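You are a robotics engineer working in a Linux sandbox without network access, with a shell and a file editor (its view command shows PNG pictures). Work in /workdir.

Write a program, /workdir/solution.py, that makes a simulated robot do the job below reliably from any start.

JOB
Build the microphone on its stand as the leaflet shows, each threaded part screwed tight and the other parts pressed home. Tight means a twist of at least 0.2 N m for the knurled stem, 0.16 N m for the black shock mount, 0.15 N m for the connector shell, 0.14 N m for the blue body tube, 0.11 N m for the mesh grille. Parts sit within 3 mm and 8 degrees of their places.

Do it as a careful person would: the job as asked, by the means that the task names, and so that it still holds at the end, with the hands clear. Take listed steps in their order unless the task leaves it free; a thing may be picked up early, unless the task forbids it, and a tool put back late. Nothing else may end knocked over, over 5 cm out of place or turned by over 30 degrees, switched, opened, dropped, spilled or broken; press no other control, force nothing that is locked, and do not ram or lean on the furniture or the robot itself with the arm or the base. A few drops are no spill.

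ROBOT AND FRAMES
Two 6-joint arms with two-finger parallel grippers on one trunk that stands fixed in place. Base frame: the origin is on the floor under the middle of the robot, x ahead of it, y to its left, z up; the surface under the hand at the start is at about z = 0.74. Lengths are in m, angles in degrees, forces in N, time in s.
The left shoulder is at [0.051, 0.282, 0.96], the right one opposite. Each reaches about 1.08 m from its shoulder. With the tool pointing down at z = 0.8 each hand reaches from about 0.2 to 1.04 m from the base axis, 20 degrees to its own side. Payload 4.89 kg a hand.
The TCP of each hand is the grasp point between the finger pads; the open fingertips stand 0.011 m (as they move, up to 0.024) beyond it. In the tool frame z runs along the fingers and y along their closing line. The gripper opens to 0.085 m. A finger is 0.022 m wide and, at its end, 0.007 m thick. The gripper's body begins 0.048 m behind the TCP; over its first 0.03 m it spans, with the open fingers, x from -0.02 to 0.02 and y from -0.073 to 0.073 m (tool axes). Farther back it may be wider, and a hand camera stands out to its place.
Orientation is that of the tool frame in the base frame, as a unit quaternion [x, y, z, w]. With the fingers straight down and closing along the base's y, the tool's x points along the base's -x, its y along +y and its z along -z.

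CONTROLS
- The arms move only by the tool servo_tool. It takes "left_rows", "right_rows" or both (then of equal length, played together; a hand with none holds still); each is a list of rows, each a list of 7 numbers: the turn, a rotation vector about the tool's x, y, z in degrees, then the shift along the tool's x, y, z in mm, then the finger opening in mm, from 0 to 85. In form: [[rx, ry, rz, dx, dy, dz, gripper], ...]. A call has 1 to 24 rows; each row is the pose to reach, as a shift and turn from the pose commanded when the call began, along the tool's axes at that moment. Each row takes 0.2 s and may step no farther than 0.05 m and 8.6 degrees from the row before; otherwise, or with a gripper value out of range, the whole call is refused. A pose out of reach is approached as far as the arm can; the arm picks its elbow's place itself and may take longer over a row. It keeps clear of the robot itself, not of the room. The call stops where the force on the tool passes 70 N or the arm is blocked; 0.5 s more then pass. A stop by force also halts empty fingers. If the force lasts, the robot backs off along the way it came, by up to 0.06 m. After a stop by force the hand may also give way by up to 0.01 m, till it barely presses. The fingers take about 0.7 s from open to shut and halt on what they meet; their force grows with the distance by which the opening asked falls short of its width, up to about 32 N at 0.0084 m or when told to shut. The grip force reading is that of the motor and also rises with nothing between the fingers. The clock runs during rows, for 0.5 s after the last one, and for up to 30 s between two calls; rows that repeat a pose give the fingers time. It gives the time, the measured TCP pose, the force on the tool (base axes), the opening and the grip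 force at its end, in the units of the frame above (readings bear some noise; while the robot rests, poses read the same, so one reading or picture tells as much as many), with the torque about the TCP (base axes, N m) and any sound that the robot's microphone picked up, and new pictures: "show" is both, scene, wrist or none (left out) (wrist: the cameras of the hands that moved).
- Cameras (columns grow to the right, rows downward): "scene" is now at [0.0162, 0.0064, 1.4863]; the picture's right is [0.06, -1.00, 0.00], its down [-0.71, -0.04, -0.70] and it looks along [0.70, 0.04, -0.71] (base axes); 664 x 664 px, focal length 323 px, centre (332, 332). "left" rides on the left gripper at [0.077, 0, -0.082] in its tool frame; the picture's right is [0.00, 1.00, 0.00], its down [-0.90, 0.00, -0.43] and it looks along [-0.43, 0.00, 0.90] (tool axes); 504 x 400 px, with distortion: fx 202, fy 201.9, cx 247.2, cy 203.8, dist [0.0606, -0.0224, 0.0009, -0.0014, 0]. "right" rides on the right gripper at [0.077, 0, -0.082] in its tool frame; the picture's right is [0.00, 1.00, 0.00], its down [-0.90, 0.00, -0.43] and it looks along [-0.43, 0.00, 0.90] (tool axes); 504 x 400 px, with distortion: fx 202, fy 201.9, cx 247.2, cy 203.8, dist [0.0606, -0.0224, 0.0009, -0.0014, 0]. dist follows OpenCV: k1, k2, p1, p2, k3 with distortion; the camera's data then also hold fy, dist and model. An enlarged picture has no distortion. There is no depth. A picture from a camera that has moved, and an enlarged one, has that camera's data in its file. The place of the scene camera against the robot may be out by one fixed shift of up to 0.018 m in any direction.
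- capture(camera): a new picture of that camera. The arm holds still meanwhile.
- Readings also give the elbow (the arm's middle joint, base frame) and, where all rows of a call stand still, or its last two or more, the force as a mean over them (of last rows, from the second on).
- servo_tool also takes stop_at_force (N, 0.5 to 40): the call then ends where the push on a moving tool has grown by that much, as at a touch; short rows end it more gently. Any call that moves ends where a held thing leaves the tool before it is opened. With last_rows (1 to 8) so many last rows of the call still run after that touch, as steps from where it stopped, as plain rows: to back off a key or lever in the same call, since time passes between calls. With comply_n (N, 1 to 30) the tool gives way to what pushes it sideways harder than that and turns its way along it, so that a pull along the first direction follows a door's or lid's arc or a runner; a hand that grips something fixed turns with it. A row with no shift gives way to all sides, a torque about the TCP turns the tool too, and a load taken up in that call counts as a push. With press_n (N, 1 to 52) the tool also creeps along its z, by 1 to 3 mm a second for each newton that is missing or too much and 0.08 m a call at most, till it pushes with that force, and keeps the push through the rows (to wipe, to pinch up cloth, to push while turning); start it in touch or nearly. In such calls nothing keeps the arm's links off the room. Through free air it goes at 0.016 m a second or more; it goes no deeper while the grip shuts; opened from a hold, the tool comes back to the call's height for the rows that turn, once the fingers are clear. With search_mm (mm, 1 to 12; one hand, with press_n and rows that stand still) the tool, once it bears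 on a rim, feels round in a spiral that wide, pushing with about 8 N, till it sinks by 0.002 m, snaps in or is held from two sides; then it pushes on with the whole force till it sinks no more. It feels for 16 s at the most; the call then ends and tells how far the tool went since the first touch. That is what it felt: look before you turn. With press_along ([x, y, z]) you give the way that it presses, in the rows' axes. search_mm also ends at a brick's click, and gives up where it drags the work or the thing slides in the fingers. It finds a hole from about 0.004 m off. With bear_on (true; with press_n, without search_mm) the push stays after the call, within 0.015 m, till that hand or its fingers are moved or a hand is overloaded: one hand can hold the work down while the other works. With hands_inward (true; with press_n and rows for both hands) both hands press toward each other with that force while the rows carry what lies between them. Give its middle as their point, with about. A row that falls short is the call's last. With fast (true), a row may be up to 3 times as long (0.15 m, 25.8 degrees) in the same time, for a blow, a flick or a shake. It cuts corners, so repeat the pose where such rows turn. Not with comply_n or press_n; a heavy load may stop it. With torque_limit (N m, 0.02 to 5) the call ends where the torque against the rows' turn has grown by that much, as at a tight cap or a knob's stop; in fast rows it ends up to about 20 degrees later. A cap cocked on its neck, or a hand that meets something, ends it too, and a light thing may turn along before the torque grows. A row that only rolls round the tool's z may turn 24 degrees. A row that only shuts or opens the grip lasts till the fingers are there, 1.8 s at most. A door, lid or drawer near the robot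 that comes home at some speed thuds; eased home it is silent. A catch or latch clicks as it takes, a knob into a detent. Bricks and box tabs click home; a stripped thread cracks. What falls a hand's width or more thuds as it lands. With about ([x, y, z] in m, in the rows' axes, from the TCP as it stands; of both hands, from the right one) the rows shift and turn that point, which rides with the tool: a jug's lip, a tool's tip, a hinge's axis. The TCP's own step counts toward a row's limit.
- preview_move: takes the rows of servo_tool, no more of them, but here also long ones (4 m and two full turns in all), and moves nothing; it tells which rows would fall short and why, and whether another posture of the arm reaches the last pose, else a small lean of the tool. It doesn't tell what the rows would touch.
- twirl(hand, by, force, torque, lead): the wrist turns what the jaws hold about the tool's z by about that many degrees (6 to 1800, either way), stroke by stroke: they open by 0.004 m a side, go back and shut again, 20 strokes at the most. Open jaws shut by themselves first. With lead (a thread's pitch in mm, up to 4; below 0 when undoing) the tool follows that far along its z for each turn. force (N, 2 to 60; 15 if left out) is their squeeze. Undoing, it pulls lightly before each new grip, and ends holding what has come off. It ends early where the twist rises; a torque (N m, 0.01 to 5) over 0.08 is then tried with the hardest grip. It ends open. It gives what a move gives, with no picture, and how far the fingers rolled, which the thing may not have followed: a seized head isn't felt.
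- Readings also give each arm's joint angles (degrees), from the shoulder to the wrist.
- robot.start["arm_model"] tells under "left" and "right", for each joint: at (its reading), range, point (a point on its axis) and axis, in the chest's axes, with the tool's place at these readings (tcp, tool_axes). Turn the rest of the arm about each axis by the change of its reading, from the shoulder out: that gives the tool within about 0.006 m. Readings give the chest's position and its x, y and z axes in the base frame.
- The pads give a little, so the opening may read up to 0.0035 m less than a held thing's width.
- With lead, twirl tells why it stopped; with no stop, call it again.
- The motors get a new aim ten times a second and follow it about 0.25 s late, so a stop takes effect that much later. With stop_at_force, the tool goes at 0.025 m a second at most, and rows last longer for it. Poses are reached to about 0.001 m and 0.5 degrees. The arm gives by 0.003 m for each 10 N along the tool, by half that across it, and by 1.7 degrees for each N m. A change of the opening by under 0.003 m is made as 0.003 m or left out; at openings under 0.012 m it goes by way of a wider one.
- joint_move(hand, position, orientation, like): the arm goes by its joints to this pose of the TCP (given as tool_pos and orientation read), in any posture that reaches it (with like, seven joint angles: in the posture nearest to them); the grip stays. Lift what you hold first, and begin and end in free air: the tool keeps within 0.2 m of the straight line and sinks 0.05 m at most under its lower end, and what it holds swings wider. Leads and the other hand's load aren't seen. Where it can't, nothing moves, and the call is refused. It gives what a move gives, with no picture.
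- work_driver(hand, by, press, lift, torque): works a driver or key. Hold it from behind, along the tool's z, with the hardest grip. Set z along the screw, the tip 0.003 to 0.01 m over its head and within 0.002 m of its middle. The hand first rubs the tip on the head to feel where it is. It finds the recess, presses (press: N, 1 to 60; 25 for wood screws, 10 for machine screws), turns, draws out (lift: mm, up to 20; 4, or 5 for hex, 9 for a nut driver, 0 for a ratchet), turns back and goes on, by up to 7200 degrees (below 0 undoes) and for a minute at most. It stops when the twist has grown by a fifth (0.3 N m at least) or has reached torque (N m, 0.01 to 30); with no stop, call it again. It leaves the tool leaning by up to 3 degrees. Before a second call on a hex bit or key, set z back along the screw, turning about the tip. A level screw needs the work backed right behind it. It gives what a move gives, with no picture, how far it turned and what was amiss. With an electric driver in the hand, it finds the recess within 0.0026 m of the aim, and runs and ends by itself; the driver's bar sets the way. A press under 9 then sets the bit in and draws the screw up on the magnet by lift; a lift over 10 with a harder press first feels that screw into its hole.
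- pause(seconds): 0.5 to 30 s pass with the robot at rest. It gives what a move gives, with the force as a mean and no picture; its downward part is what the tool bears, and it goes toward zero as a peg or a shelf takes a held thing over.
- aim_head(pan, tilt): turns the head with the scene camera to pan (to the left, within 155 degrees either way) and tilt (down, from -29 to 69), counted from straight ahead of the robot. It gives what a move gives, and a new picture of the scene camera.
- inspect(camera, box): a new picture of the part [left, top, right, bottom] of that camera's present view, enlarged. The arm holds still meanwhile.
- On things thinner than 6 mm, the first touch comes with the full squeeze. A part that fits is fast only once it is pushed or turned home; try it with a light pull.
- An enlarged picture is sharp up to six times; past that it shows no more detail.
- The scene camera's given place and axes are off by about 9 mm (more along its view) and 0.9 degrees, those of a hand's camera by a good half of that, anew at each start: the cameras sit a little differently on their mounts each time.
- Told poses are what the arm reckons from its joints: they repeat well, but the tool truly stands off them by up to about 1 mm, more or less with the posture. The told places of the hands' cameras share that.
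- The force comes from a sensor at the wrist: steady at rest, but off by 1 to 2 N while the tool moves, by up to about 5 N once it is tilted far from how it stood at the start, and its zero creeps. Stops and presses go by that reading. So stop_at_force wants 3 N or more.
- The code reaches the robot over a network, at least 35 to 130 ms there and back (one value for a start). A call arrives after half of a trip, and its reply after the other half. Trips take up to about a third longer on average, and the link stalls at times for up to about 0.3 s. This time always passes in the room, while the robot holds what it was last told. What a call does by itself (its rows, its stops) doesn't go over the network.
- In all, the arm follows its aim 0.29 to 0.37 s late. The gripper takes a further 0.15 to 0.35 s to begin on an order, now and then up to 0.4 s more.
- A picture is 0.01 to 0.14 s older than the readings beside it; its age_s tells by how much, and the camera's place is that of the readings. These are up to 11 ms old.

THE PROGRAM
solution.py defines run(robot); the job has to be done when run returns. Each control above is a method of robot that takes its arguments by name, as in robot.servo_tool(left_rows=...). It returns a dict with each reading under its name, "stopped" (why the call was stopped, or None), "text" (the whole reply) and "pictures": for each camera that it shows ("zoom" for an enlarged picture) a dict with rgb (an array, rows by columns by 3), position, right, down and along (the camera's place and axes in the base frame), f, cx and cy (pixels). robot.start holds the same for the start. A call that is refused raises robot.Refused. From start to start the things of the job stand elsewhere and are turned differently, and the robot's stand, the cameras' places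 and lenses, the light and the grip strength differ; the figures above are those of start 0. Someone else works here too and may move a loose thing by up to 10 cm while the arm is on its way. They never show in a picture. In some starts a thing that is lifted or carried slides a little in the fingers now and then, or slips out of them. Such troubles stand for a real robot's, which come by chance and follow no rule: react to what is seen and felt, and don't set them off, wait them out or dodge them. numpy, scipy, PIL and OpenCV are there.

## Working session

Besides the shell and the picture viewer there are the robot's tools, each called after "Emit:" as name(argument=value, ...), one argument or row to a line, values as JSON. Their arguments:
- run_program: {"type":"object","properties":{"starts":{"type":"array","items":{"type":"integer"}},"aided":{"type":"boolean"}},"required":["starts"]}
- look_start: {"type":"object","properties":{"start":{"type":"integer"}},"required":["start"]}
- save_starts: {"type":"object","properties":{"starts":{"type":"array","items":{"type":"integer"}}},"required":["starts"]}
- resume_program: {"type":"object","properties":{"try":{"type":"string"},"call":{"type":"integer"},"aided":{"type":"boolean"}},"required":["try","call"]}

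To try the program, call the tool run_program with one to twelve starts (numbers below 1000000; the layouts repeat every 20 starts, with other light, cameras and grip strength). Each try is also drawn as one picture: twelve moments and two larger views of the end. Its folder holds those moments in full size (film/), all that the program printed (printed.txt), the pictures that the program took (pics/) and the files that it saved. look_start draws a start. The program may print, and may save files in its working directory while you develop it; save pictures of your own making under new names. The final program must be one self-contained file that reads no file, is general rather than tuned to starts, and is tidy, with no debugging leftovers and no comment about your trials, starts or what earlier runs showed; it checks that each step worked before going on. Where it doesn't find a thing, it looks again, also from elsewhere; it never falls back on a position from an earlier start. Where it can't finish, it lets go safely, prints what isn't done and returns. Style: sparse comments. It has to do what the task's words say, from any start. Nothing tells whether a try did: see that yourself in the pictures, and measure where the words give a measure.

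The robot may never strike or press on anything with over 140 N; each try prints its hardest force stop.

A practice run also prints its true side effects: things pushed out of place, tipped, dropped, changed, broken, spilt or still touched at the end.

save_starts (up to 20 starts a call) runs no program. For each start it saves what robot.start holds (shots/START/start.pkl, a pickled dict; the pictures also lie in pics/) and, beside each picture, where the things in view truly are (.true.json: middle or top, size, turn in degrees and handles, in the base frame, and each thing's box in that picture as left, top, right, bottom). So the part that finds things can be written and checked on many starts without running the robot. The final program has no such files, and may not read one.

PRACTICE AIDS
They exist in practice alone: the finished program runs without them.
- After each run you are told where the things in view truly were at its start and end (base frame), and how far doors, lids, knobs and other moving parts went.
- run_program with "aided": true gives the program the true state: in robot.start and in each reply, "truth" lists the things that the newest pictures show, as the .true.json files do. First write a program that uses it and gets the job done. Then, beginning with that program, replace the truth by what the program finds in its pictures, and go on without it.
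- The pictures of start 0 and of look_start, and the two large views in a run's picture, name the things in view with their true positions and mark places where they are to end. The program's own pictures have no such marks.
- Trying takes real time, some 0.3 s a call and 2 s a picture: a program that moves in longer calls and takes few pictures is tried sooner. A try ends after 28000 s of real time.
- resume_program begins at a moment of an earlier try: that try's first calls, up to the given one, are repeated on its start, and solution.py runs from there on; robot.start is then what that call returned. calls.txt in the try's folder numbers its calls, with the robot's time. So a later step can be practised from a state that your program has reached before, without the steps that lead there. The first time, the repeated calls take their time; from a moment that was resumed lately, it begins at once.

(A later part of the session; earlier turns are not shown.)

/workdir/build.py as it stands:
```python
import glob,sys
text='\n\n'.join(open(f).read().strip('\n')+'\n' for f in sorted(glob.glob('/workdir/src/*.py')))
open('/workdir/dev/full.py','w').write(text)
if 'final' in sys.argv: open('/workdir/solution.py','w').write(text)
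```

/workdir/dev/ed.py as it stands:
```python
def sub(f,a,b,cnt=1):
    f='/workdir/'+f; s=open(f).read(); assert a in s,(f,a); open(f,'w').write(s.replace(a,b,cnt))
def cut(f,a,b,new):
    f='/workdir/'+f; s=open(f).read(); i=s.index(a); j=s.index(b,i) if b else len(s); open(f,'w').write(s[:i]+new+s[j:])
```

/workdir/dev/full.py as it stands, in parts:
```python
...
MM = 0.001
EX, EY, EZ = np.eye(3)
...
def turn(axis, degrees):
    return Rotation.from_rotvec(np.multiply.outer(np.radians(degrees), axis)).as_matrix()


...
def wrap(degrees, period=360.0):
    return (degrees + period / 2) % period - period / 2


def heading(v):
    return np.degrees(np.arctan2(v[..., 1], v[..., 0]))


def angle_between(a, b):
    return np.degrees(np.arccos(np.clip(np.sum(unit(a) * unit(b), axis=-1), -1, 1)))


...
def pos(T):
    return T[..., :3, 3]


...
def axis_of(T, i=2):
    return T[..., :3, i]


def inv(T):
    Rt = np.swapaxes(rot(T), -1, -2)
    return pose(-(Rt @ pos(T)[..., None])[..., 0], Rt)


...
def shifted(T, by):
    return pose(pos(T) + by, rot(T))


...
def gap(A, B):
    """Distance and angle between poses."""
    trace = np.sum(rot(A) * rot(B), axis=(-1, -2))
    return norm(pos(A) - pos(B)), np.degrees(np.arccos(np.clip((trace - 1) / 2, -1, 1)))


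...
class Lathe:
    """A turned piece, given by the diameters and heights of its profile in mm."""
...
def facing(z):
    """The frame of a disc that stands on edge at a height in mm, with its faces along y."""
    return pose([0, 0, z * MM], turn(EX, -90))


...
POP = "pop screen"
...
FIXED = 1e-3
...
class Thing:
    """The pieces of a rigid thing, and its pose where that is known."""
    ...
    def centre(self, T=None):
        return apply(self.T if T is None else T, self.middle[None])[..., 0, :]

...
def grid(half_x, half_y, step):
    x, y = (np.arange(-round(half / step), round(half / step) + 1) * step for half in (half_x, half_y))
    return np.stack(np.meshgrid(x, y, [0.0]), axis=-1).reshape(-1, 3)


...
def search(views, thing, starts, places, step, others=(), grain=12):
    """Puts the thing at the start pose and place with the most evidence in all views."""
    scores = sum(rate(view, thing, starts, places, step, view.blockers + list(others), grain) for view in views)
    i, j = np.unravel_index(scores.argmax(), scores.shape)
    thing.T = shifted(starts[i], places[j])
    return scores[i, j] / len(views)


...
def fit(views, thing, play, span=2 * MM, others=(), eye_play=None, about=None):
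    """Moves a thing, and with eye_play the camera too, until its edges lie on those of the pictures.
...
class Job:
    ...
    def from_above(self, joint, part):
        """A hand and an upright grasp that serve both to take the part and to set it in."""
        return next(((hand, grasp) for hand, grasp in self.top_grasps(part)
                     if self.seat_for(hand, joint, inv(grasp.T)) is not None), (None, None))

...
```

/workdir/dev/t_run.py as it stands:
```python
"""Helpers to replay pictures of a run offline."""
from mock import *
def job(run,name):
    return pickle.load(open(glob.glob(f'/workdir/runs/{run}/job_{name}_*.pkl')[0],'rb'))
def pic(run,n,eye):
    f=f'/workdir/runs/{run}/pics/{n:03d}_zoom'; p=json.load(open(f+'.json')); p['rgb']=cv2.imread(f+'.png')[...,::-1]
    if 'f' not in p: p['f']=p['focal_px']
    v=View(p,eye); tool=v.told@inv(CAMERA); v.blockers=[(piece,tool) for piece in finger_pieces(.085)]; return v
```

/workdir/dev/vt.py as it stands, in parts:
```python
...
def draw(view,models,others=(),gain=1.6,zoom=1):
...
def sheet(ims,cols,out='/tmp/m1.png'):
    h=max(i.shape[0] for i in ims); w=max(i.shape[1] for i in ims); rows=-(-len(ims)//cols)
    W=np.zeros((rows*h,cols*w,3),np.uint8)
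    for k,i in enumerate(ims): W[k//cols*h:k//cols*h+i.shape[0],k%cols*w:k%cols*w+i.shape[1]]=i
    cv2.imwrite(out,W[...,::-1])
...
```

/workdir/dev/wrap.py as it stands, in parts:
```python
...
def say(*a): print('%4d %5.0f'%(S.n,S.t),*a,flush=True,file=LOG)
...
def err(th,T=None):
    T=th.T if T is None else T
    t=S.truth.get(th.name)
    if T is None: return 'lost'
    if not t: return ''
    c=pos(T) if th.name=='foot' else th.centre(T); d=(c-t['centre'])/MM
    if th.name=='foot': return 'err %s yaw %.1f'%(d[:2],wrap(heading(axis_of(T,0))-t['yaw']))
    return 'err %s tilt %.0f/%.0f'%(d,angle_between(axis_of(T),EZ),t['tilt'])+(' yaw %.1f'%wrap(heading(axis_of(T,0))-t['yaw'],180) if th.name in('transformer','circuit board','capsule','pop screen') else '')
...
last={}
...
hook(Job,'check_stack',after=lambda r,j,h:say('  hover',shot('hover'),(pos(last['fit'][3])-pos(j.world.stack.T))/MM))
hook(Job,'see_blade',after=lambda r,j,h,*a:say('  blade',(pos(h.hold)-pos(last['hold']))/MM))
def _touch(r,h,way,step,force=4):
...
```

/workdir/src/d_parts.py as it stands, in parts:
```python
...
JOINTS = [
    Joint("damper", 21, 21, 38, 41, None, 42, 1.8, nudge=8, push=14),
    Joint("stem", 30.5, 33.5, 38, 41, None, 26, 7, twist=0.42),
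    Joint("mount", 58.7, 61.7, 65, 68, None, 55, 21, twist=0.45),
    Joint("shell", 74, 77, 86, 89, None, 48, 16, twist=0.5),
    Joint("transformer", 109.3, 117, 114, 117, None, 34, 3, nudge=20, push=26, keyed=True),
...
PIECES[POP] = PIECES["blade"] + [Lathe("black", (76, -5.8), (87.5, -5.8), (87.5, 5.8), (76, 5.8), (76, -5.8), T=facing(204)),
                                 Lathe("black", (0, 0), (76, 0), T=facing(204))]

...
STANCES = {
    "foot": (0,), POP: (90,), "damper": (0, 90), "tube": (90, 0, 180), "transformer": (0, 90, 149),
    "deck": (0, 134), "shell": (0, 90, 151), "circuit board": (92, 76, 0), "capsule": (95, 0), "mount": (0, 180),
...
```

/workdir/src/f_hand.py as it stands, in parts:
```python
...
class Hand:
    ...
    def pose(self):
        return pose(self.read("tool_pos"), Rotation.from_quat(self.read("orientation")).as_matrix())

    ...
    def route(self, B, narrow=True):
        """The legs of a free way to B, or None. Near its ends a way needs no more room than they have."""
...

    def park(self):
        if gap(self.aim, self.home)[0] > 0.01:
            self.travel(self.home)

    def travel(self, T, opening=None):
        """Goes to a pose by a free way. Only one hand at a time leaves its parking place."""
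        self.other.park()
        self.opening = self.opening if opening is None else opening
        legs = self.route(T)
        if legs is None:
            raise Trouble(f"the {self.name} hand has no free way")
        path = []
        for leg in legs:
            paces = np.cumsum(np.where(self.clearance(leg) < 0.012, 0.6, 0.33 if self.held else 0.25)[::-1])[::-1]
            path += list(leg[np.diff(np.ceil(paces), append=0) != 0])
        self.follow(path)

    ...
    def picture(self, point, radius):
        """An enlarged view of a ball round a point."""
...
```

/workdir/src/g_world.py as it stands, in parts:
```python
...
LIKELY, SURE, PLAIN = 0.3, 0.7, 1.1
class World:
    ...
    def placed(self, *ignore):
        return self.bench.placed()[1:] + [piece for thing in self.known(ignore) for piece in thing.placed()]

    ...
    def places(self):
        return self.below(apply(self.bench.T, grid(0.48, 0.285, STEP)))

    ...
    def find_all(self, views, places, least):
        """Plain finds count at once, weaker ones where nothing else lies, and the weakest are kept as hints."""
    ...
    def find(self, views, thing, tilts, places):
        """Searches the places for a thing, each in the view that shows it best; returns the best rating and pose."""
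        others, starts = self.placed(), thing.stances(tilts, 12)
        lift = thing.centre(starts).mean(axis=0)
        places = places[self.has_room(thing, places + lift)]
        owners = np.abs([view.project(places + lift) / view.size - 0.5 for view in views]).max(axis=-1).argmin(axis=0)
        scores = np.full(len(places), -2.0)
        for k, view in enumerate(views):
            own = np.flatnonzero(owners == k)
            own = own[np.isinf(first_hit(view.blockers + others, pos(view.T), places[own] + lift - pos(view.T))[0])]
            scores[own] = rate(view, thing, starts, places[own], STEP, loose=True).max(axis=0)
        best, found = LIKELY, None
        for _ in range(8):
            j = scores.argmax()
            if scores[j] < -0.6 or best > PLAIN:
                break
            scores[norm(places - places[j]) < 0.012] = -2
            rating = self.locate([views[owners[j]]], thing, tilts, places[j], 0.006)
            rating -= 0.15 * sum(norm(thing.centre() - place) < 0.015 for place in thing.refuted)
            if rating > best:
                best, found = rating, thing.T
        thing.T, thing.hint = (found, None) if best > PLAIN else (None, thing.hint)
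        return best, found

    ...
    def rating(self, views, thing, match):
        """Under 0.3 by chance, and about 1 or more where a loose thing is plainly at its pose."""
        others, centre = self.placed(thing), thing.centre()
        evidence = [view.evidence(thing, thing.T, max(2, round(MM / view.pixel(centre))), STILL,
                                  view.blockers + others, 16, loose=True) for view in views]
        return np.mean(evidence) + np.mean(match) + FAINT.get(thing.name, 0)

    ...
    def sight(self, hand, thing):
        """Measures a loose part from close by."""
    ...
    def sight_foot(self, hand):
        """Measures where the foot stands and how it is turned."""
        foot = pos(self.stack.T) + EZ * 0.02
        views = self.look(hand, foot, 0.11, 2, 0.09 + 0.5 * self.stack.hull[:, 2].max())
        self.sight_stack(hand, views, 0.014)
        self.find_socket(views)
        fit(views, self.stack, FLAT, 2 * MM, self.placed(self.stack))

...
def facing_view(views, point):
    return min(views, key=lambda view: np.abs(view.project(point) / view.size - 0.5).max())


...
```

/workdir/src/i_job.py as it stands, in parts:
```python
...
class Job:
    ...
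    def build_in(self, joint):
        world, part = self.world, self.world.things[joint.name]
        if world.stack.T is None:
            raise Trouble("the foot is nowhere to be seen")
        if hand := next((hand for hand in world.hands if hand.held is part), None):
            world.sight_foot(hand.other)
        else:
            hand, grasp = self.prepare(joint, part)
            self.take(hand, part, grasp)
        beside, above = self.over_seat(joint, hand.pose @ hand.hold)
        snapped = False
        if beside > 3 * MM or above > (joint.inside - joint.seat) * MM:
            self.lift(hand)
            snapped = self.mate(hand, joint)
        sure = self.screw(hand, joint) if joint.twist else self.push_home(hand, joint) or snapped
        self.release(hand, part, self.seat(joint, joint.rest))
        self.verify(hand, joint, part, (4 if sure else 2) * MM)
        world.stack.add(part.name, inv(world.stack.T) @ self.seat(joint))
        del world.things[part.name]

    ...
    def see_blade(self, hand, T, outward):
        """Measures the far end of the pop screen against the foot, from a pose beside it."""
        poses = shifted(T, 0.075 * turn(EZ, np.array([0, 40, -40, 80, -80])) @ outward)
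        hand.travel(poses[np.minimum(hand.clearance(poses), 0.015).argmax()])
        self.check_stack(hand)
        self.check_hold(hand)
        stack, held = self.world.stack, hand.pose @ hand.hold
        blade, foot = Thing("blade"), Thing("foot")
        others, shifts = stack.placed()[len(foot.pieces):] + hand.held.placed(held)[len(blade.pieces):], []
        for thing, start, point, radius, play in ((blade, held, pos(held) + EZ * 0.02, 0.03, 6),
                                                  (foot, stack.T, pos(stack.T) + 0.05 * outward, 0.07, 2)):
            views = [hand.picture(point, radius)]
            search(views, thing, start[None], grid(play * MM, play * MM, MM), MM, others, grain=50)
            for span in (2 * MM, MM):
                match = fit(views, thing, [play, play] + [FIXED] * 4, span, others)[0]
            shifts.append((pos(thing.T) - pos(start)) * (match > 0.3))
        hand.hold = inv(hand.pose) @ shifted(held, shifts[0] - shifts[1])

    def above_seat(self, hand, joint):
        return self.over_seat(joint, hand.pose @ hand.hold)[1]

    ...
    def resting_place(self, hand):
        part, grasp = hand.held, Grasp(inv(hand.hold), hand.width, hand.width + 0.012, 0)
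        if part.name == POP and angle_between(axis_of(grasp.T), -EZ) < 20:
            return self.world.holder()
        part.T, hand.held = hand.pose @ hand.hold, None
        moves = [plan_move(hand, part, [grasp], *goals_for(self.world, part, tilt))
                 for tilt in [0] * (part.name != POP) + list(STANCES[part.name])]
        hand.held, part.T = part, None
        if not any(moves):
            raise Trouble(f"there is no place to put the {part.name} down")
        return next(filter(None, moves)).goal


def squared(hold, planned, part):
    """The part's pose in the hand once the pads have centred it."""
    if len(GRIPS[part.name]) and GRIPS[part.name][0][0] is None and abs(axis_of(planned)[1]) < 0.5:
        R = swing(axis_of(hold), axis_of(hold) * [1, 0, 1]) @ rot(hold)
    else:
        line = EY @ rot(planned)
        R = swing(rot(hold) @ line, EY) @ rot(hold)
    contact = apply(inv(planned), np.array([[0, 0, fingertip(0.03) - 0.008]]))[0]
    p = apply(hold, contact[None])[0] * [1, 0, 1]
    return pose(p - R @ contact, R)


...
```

View /tmp/m.png

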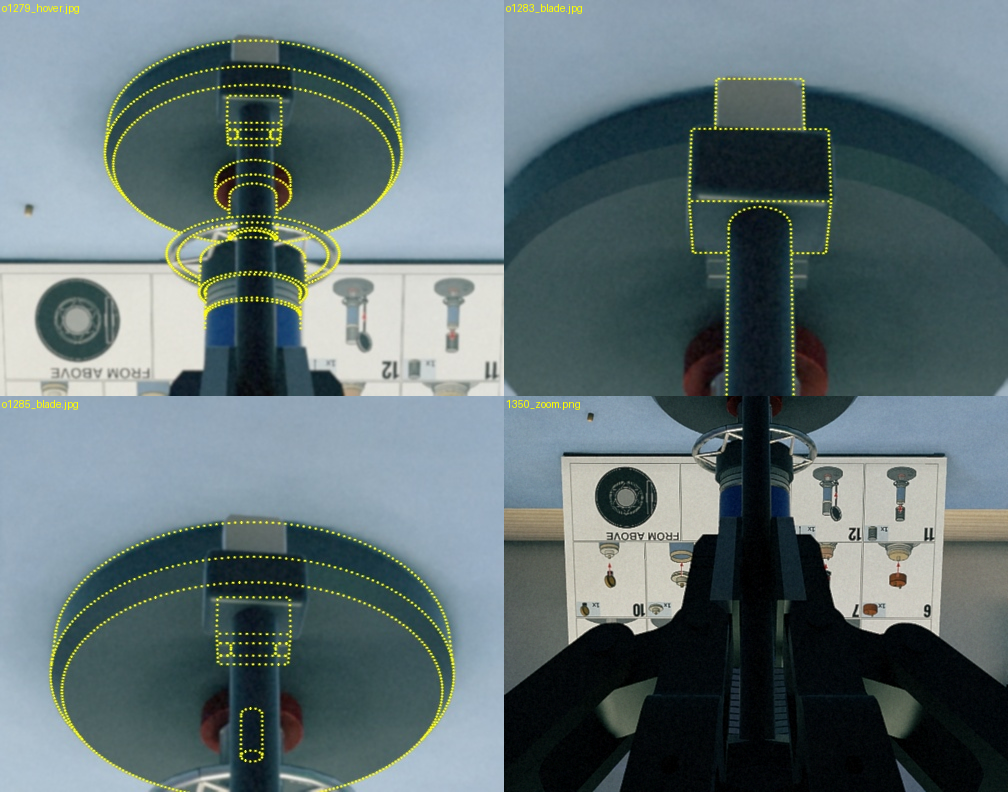

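```bash
cd /workdir/dev; python - <<'EOF'
from ed import *
f='src/i_job.py'
cut(f,"        stack, held = self.world.stack, hand.pose @ hand.hold","    def above_seat",'''        stack, held = self.world.stack, hand.pose @ hand.hold
        blade, foot = Thing("blade"), Thing("foot")
        others = stack.placed()[len(foot.pieces):] + hand.held.placed(held)[len(blade.pieces):]
        roll = FIXED if from_top(hand.hold) else 6
        for thing, start, point, radius, play, spin in ((blade, held, pos(held) + EZ * 0.02, 0.03, 6, roll),
                                                        (foot, stack.T, pos(stack.T) + 0.05 * outward, 0.07, 2, FIXED)):
            views, starts = [hand.picture(point, radius)], start @ pose(R=turn(EZ, np.arange(-3, 4) * spin))
            search(views, thing, starts, grid(play * MM, play * MM, MM), MM, others, grain=50)
            for span in (2 * MM, MM):
                match = fit(views, thing, [play, play, FIXED, FIXED, FIXED, spin], span, others)[0]
            thing.T = thing.T if match > 0.3 else start
        hand.hold = inv(hand.pose) @ shifted(blade.T, pos(stack.T) - pos(foot.T))

''')
sub(f,"if part.name == POP and angle_between(axis_of(grasp.T), -EZ) < 20:","if part.name == POP and from_top(hand.hold):")
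sub(f,"def squared(",'''def from_top(hold):
    return angle_between(axis_of(hold), -EZ) < 20


def squared(''')
sub(f,"""            world.sight_foot(hand.other)
""","""            world.sight_foot(hand.other)
            hand.other.park()
""")
f='src/f_hand.py'
cut(f,"    def park(self):","        legs = self.route(T)",'''    def park(self):
        if gap(self.aim, self.home)[0] > 0.01:
            self._go(self.home)

    def travel(self, T, opening=None):
        """Goes to a pose by a free way. Only one hand at a time leaves its parking place."""
        self.other.park()
        self.opening = self.opening if opening is None else opening
        self._go(T)

    def _go(self, T):
''')
sub('dev/wrap.py',"after=lambda r,j,h,*a:say('  blade',(pos(h.hold)-pos(last['hold']))/MM))","after=lambda r,j,h,*a:say('  blade',(pos(h.hold)-pos(last['hold']))/MM,err(h.held,h.pose@h.hold)))")
EOF
cd ..; python build.py
```

```text
(no output)
```

Emit:
resume_program(
  try="050_start18",
  call=1200,
  aided=true,
)

```text
start 18: the program ran to its end; ended at 3132 s after 183 calls; force stops 0; side effects: none; picture: runs/055_start18/film.png
truly, at the start (base frame, m): heavy round stand foot middle [0.584, -0.002, 0.772], turned -90.0 degrees; red rubber damper middle [0.401, -0.035, 0.757], turned 9.0 degrees; knurled stem middle [0.562, 0.279, 0.765], turned -149.0 degrees; black shock mount middle [0.478, 0.254, 0.767], turned -167.0 degrees; connector shell middle [0.496, 0.352, 0.774], turned 5.0 degrees; copper output transformer middle [0.61, 0.348, 0.764], turned 25.0 degrees; green circuit board middle [0.425, -0.35, 0.757], turned -72.0 degrees; blue body tube middle [0.578, -0.161, 0.776], turned 96.0 degrees; cream capsule deck middle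 [0.719, -0.333, 0.766], turned -37.0 degrees; gold microphone capsule middle [0.58, -0.308, 0.758], turned 107.0 degrees; mesh grille middle [0.632, -0.365, 0.777], turned -175.0 degrees; pop screen middle [0.467, -0.301, 0.878], turned -90.0 degrees; microphone work board middle [0.659, -0.002, 0.754], turned -90.0 degrees; microphone leaflet middle [0.82, -0.003, 0.885], turned -90.0 degrees
truly, at the end (base frame, m): heavy round stand foot middle [0.584, -0.002, 0.772], turned -90.0 degrees; red rubber damper middle [0.584, -0.002, 0.777], turned -5.0 degrees; knurled stem middle [0.584, -0.002, 0.801], turned 81.0 degrees; black shock mount middle [0.584, -0.002, 0.826], turned -156.0 degrees; connector shell middle [0.584, -0.002, 0.847], turned 3.0 degrees; blue body tube middle [0.584, -0.002, 0.897], turned -149.0 degrees; mesh grille middle [0.584, -0.002, 0.969], turned -49.0 degrees; pop screen middle [0.659, -0.181, 0.803], turned -90.0 degrees; microphone work board middle [0.659, -0.002, 0.754], turned -90.0 degrees; microphone leaflet middle [0.821, -0.003, 0.885], turned -90.0 degrees
pop screen: test drop
pop screen: the pop screen is not where it was
pop screen: the pop screen is not where it was
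pop screen: the pop screen is not where it was
left: ['pop screen'] 1383 calls
```

```bash
cd /workdir/runs; cat 055_start18/log.txt | cut -c1-200
```

```text
1200     0 ===== pop screen cpu 0
1207  2561 stack right m[0.61 0.64] err [0.84 0.64] yaw -0.3
1207  2561 foot right err [0.84 0.64] yaw -0.3
1214  2579 stack right m[0.42 0.62] err [0.95 1.1 ] yaw -0.3
1221  2594 upright pop screen m[0.7  0.58] err [ 1.07  0.09 -0.66] tilt 0/0 yaw -0.1 over seat [305.69 -21.53]
1229  2605 took pop screen w11.6 f 38.2 marks 531 err [ 1.08  0.09 -0.66] tilt 0/0 yaw -0.2
1234  2617 !! in see_blade test drop ['see_blade', 'cs']
1284  2797   find pop screen 1 0.38 err [263.9  -73.84 -45.  ] tilt 90/67 yaw 89.9
1284  2797    pop screen err [263.9  -73.84 -45.  ] tilt 90/67 yaw 89.9
1284  2797 surveyed; missing []
1293  2827 !! in sight the pop screen is not where it was ['sight', 'lose']
1332  2969   find pop screen 1 0.61 err [  0.22  11.2  -45.  ] tilt 90/67 yaw 6.1
1332  2969    pop screen err [  0.22  11.2  -45.  ] tilt 90/67 yaw 6.1
1332  2969 surveyed; missing []
1339  2984 !! in sight the pop screen is not where it was ['sight', 'lose']
1376  3116   find pop screen 1 0.40 err [  0.16  10.91 -45.  ] tilt 90/67 yaw 5.9
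1376  3116    pop screen err [  0.16  10.91 -45.  ] tilt 90/67 yaw 5.9
1376  3116 surveyed; missing []
1383  3132 !! in sight the pop screen is not where it was ['sight', 'lose']
1383  3132 GUARD
1383  3132 end cpu 223
```

View /workdir/runs/055_start18/film.png

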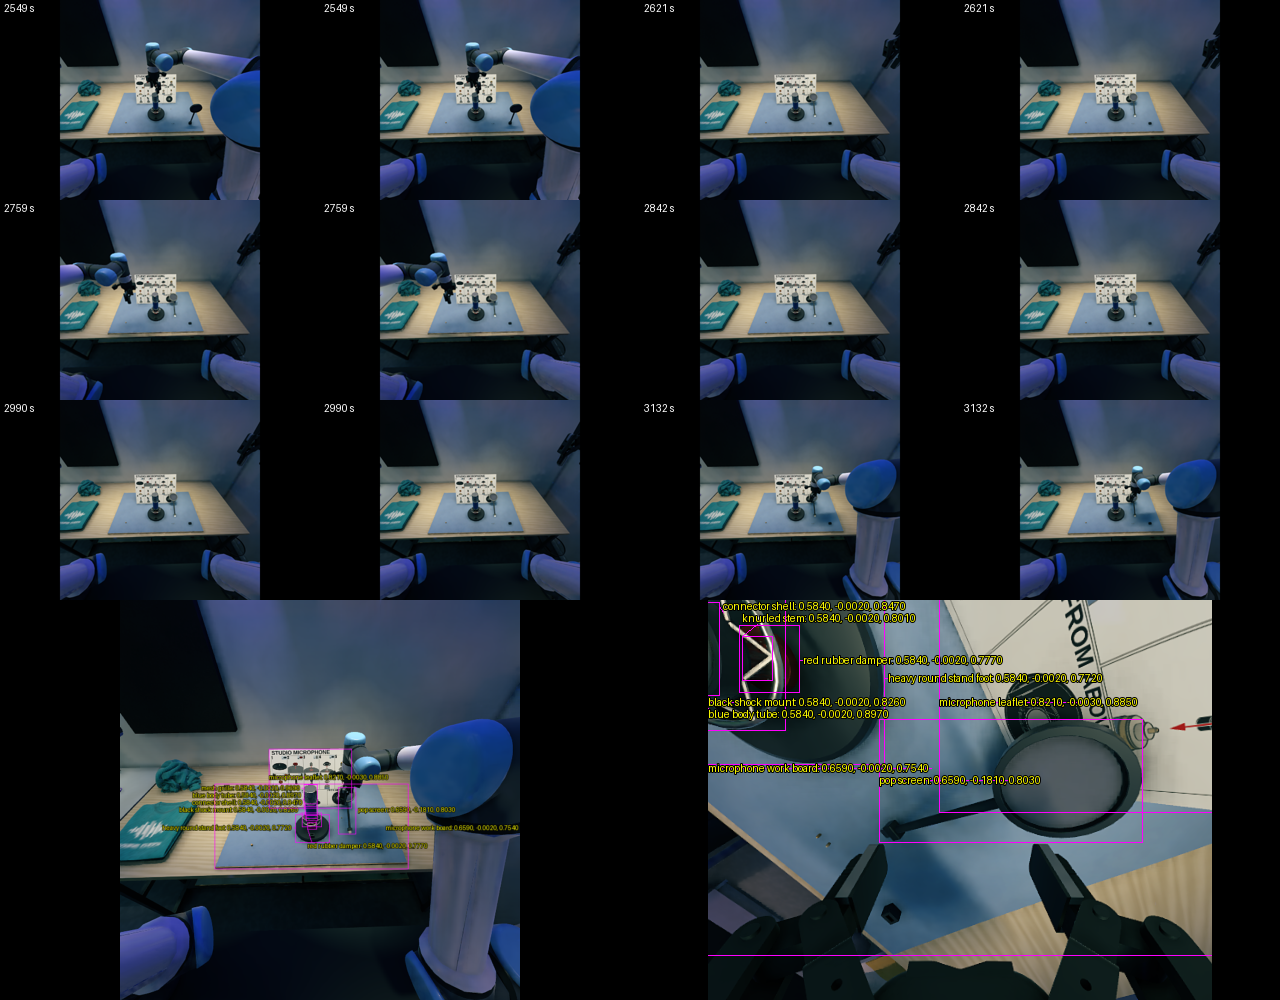

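```bash
cd /workdir/dev; python - <<'EOF'
from ed import *
f='src/d_parts.py'
sub(f,'Lathe("black", (0, 0), (76, 0), T=facing(204))','Lathe("steel", (0, 0), (76, 0), T=facing(204))')
sub(f,'"foot": (0,), POP: (90,), "damper"','"foot": (0,), POP: (90, 98, 82, 74, 66, 58, 48, 38, 28),\n    "damper"')
sub('src/g_world.py',"tilts, places[j], 0.006)","tilts, places[j], max(0.006, thing.reach / 10))")
EOF
cd ..; python build.py; cd dev; cat >> t_run.py <<'EOF'
def zooms(run):
    L=[l.split() for l in open(f'/workdir/runs/{run}/calls.txt')]
    ins=[int(l[0]) for l in L if l and l[0].isdigit() and l[3]=='inspect']
    z=sorted(int(f.split('/')[-1].split('_')[0]) for f in glob.glob(f'/workdir/runs/{run}/pics/*_zoom.png'))
    return dict(zip(ins[-len(z):],z))
EOF
cat > t_pop.py <<'EOF'
from t_run import *
R='055_start18'; Z=zooms(R); print([(k,v) for k,v in Z.items() if k>1230][:12], list(Z.items())[-3:])
j=job('050_start18','popscreen'); W=j.world; W.things[POP]=th=Thing(POP); h=W.hands[1]
tiles=[pic(R,Z[k],W.scene) for k in sorted(Z) if 1234<k<=1242]
for t in tiles: t.blockers=[]
t0=time.time(); W.find_all(tiles,W.places(),SURE); print(len(tiles),th.T is not None and (th.centre(),th.tilt),th.hint,time.time()-t0)
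if th.T is not None:
    print(W.rating([facing_view(tiles,th.centre())],th,[0]))
    views=[pic(R,Z[k],h.eye) for k in sorted(Z)[-2:]]
    W.look=lambda *a,**k:views
    W.sight(h,th); print(th.centre(),th.tilt,heading(axis_of(th.T,0)))
    sheet([draw(v,[th]) for v in views],2)
    for hand in W.hands: hand.aim=hand.home
    hand,g=j.from_above(JOINTS[-1],th); print(hand and hand.name,g and g.cost)
EOF
OMP_NUM_THREADS=1 python t_pop.py
```

```text
[(1237, 1306), (1238, 1307), (1239, 1308), (1240, 1309), (1241, 1310), (1242, 1311), (1245, 1314), (1250, 1319), (1256, 1325), (1261, 1330), (1264, 1333), (1268, 1337)] [(1376, 1446), (1379, 1449), (1383, 1453)]
6 False [ 0.634 -0.176  0.82 ] 44.7265522480011
```

```bash
cd /workdir/dev; cat > t_pop.py <<'EOF'
from t_run import *
R='055_start18'; Z=zooms(R)
j=job('050_start18','popscreen'); W=j.world; W.things[POP]=th=Thing(POP); h=W.hands[1]
ims=[]
for k in (1245,1376):
    th.T=None; v=[pic(R,Z[k],h.eye)]
    t0=time.time(); W.find_all(v,W.places(),LIKELY); print(th.T is not None and (th.centre(),th.tilt),th.hint,time.time()-t0)
    ims.append(draw(v[0],[th]))
if th.T is not None:
    views=[pic(R,Z[k],h.eye) for k in sorted(Z)[-2:]]
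    W.look=lambda *a,**k:views
    try: W.sight(h,th); print(th.centre(),th.tilt,heading(axis_of(th.T,0)))
    except Trouble as e: print(e)
    ims+=[draw(v,[th]) for v in views]
    for hand in W.hands: hand.aim=hand.home
    if th.T is not None: hand,g=j.from_above(JOINTS[-1],th); print(hand and hand.name,g and g.cost)
sheet(ims,2)
EOF
OMP_NUM_THREADS=1 python t_pop.py
```

```text
(array([ 0.652, -0.177,  0.82 ]), np.float64(57.99999994139466)) None 26.83156394958496
(array([ 0.659, -0.17 ,  0.758]), np.float64(89.99999965626009)) None 3.1061980724334717
[ 0.66  -0.181  0.805] 66.00003839541401 90.35204062041514
right 1.490531725918076
```

View /tmp/m1.png

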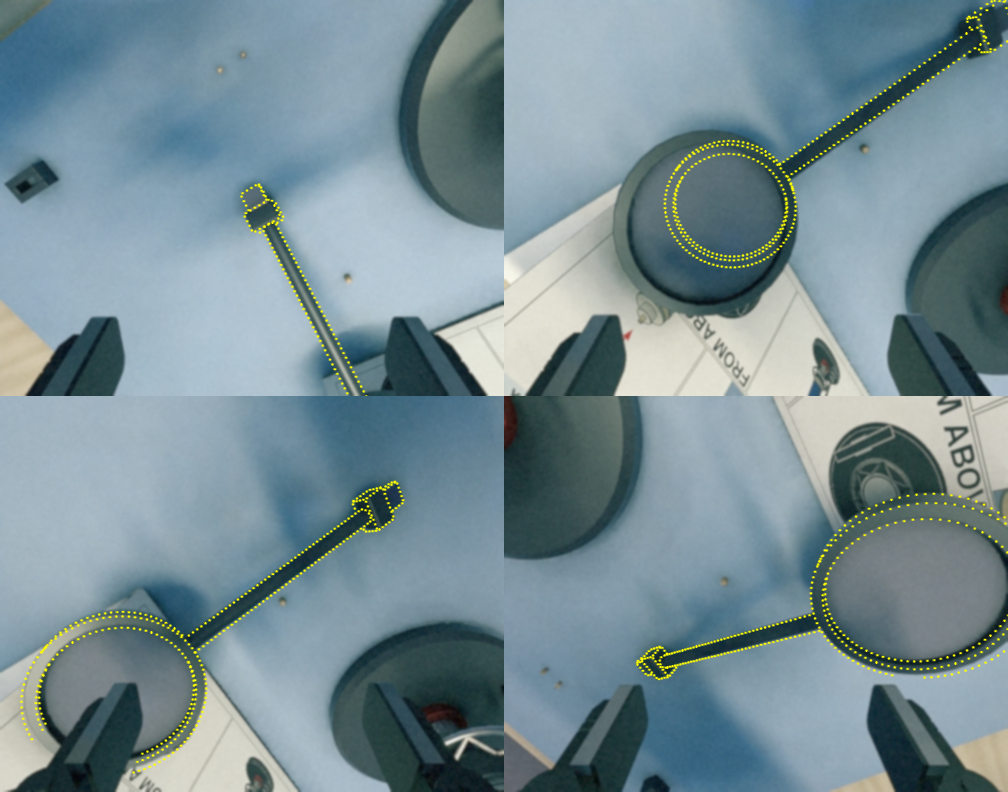

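Emit:
resume_program(
  try="050_start18",
  call=1200,
  aided=true,
)

```text
start 18: the program ran to its end; ended at 4760 s after 329 calls; force stops 0; side effects: studio mic screen on the floor; picture: runs/056_start18/film.png
truly, at the start (base frame, m): heavy round stand foot middle [0.584, -0.002, 0.772], turned -90.0 degrees; red rubber damper middle [0.401, -0.035, 0.757], turned 9.0 degrees; knurled stem middle [0.562, 0.279, 0.765], turned -149.0 degrees; black shock mount middle [0.478, 0.254, 0.767], turned -167.0 degrees; connector shell middle [0.496, 0.352, 0.774], turned 5.0 degrees; copper output transformer middle [0.61, 0.348, 0.764], turned 25.0 degrees; green circuit board middle [0.425, -0.35, 0.757], turned -72.0 degrees; blue body tube middle [0.578, -0.161, 0.776], turned 96.0 degrees; cream capsule deck middle [0.719, -0.333, 0.766], turned -37.0 degrees; gold microphone capsule middle [0.58, -0.308, 0.758], turned 107.0 degrees; mesh grille middle [0.632, -0.365, 0.777], turned -175.0 degrees; pop screen middle [0.467, -0.301, 0.878], turned -90.0 degrees; microphone work board middle [0.659, -0.002, 0.754], turned -90.0 degrees; microphone leaflet middle [0.82, -0.003, 0.885], turned -90.0 degrees
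truly, at the end (base frame, m): heavy round stand foot middle [0.584, -0.002, 0.772], turned -90.0 degrees; red rubber damper middle [0.584, -0.002, 0.777], turned -5.0 degrees; knurled stem middle [0.584, -0.002, 0.801], turned 81.0 degrees; black shock mount middle [0.584, -0.002, 0.826], turned -156.0 degrees; connector shell middle [0.584, -0.002, 0.847], turned 3.0 degrees; blue body tube middle [0.584, -0.002, 0.897], turned -149.0 degrees; mesh grille middle [0.584, -0.002, 0.969], turned -49.0 degrees; pop screen middle [0.289, -0.173, 0.007], turned -79.0 degrees
pop screen: test drop
pop screen: the pop screen is not where it was
pop screen: the pop screen is not where it was
pop screen: the pop screen is not where it was
left: ['pop screen'] 1529 calls
```

```bash
cd /workdir/runs; cat 056_start18/log.txt | cut -c1-200
```

```text
1200     0 ===== pop screen cpu 0
1207  2561 stack right m[0.61 0.64] err [0.84 0.65] yaw -0.3
1207  2561 foot right err [0.84 0.65] yaw -0.3
1214  2579 stack right m[0.39 0.62] err [1.12 0.97] yaw -0.3
1221  2594 upright pop screen m[0.69 0.54] err [ 1.16  0.56 -0.51] tilt 0/0 yaw -0.1 over seat [304.32 -21.39]
1229  2604 took pop screen w11.6 f 38.1 marks 531 err [ 0.24  0.56 -0.51] tilt 0/0 yaw 0.0
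1234  2617  . pause  ['heard: thud']  z313.6 F [0.5, -0.2, 0.5] tz -0.02 j6 102.1 w30.0
1234  2617 !! in see_blade test drop ['see_blade', 'cs']
1242  2620   find pop screen 6 0.59 err [166.12 170.47 844.15] tilt 38/90 yaw -7.4
1245  2655   find pop screen 6 0.34 err [379.99 157.62 781.55] tilt 74/90 yaw -21.8
1248  2690   find pop screen 6 0.45 err [332.17 196.91 766.23] tilt 82/90 yaw -12.7
1253  2733   find pop screen 6 0.45 err [332.17 196.91 766.23] tilt 82/90 yaw -12.7
1259  2780   find pop screen 6 0.45 err [332.17 196.91 766.23] tilt 82/90 yaw -12.7
1263  2817   find pop screen 6 0.31 err [333.16 207.87 766.23] tilt 82/90 yaw -5.4
1268  2859   find pop screen 1 0.44 err [239.68 102.19 751.  ] tilt 90/90 yaw 66.4
1268  2859    pop screen err [239.68 102.19 751.  ] tilt 90/90 yaw 66.4
1268  2859 surveyed; missing []
1276  2880 !! in sight the pop screen is not where it was ['sight', 'lose']
1284  2891   find pop screen 6 0.56 err [167.79 174.41 844.15] tilt 38/90 yaw -19.5
1287  2926   find pop screen 6 0.50 err [331.94 197.05 766.23] tilt 82/90 yaw -12.6
1291  2963   find pop screen 6 0.50 err [331.94 197.05 766.23] tilt 82/90 yaw -12.6
1297  3008   find pop screen 6 0.50 err [331.94 197.05 766.23] tilt 82/90 yaw -12.6
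1303  3053   find pop screen 6 0.36 err [332.3  207.55 766.23] tilt 82/90 yaw -5.2
1308  3095   find pop screen 6 0.50 err [331.94 197.05 766.23] tilt 82/90 yaw -12.6
1313  3136   find pop screen 6 0.50 err [331.94 197.05 766.23] tilt 82/90 yaw -12.6
1317  3175   find pop screen 6 0.50 err [331.94 197.05 766.23] tilt 82/90 yaw -12.6
1321  3213   find pop screen 6 0.50 err [331.94 197.05 766.23] tilt 82/90 yaw -12.6
1325  3251   find pop screen 6 0.50 err [331.94 197.05 766.23] tilt 82/90 yaw -12.6
1409  3921   find pop screen 1 0.41 err [249.11 210.79 797.67] tilt 66/90 yaw -60.1
1409  3921    pop screen err [249.11 210.79 797.67] tilt 66/90 yaw -60.1
1409  3921 surveyed; missing []
1417  3963 !! in sight the pop screen is not where it was ['sight', 'lose']
1426  3979   find pop screen 6 0.59 err [151.93 165.42 855.55] tilt 28/90 yaw -10.7
1429  4014   find pop screen 1 0.46 err [269.72 225.43 766.23] tilt 82/90 yaw 65.6
1429  4014   find pop screen 6 0.51 err [332.75 196.84 766.23] tilt 82/90 yaw -13.3
1434  4058   find pop screen 6 0.51 err [332.75 196.84 766.23] tilt 82/90 yaw -13.3
1440  4102   find pop screen 6 0.51 err [332.73 196.85 766.23] tilt 82/90 yaw -13.3
1446  4148   find pop screen 6 0.38 err [377.14 158.83 781.55] tilt 74/90 yaw -21.8
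1451  4189   find pop screen 6 0.51 err [332.73 196.85 766.23] tilt 82/90 yaw -13.3
1455  4226   find pop screen 6 0.51 err [332.75 196.84 766.23] tilt 82/90 yaw -13.3
1460  4268   find pop screen 6 0.51 err [332.73 196.85 766.23] tilt 82/90 yaw -13.3
1464  4306   find pop screen 6 0.51 err [332.73 196.85 766.23] tilt 82/90 yaw -13.3
1468  4345   find pop screen 6 0.51 err [332.73 196.85 766.23] tilt 82/90 yaw -13.3
1506  4676   find pop screen 1 0.42 err [136.55 532.64 781.55] tilt 74/90 yaw -52.9
1506  4676    pop screen err [136.55 532.64 781.55] tilt 74/90 yaw -52.9
1506  4676 surveyed; missing []
1515  4728 stack left m[0.65 0.63] err [0.06 0.45] yaw -0.8
1515  4728 foot left err [0.06 0.45] yaw -0.8
1522  4745 stack left m[0.5  0.49] err [ 0.29 -0.  ] yaw -0.8
1529  4760 !! in sight the pop screen is not where it was ['sight', 'lose']
1529  4760 GUARD
1529  4760 end cpu 2569
```

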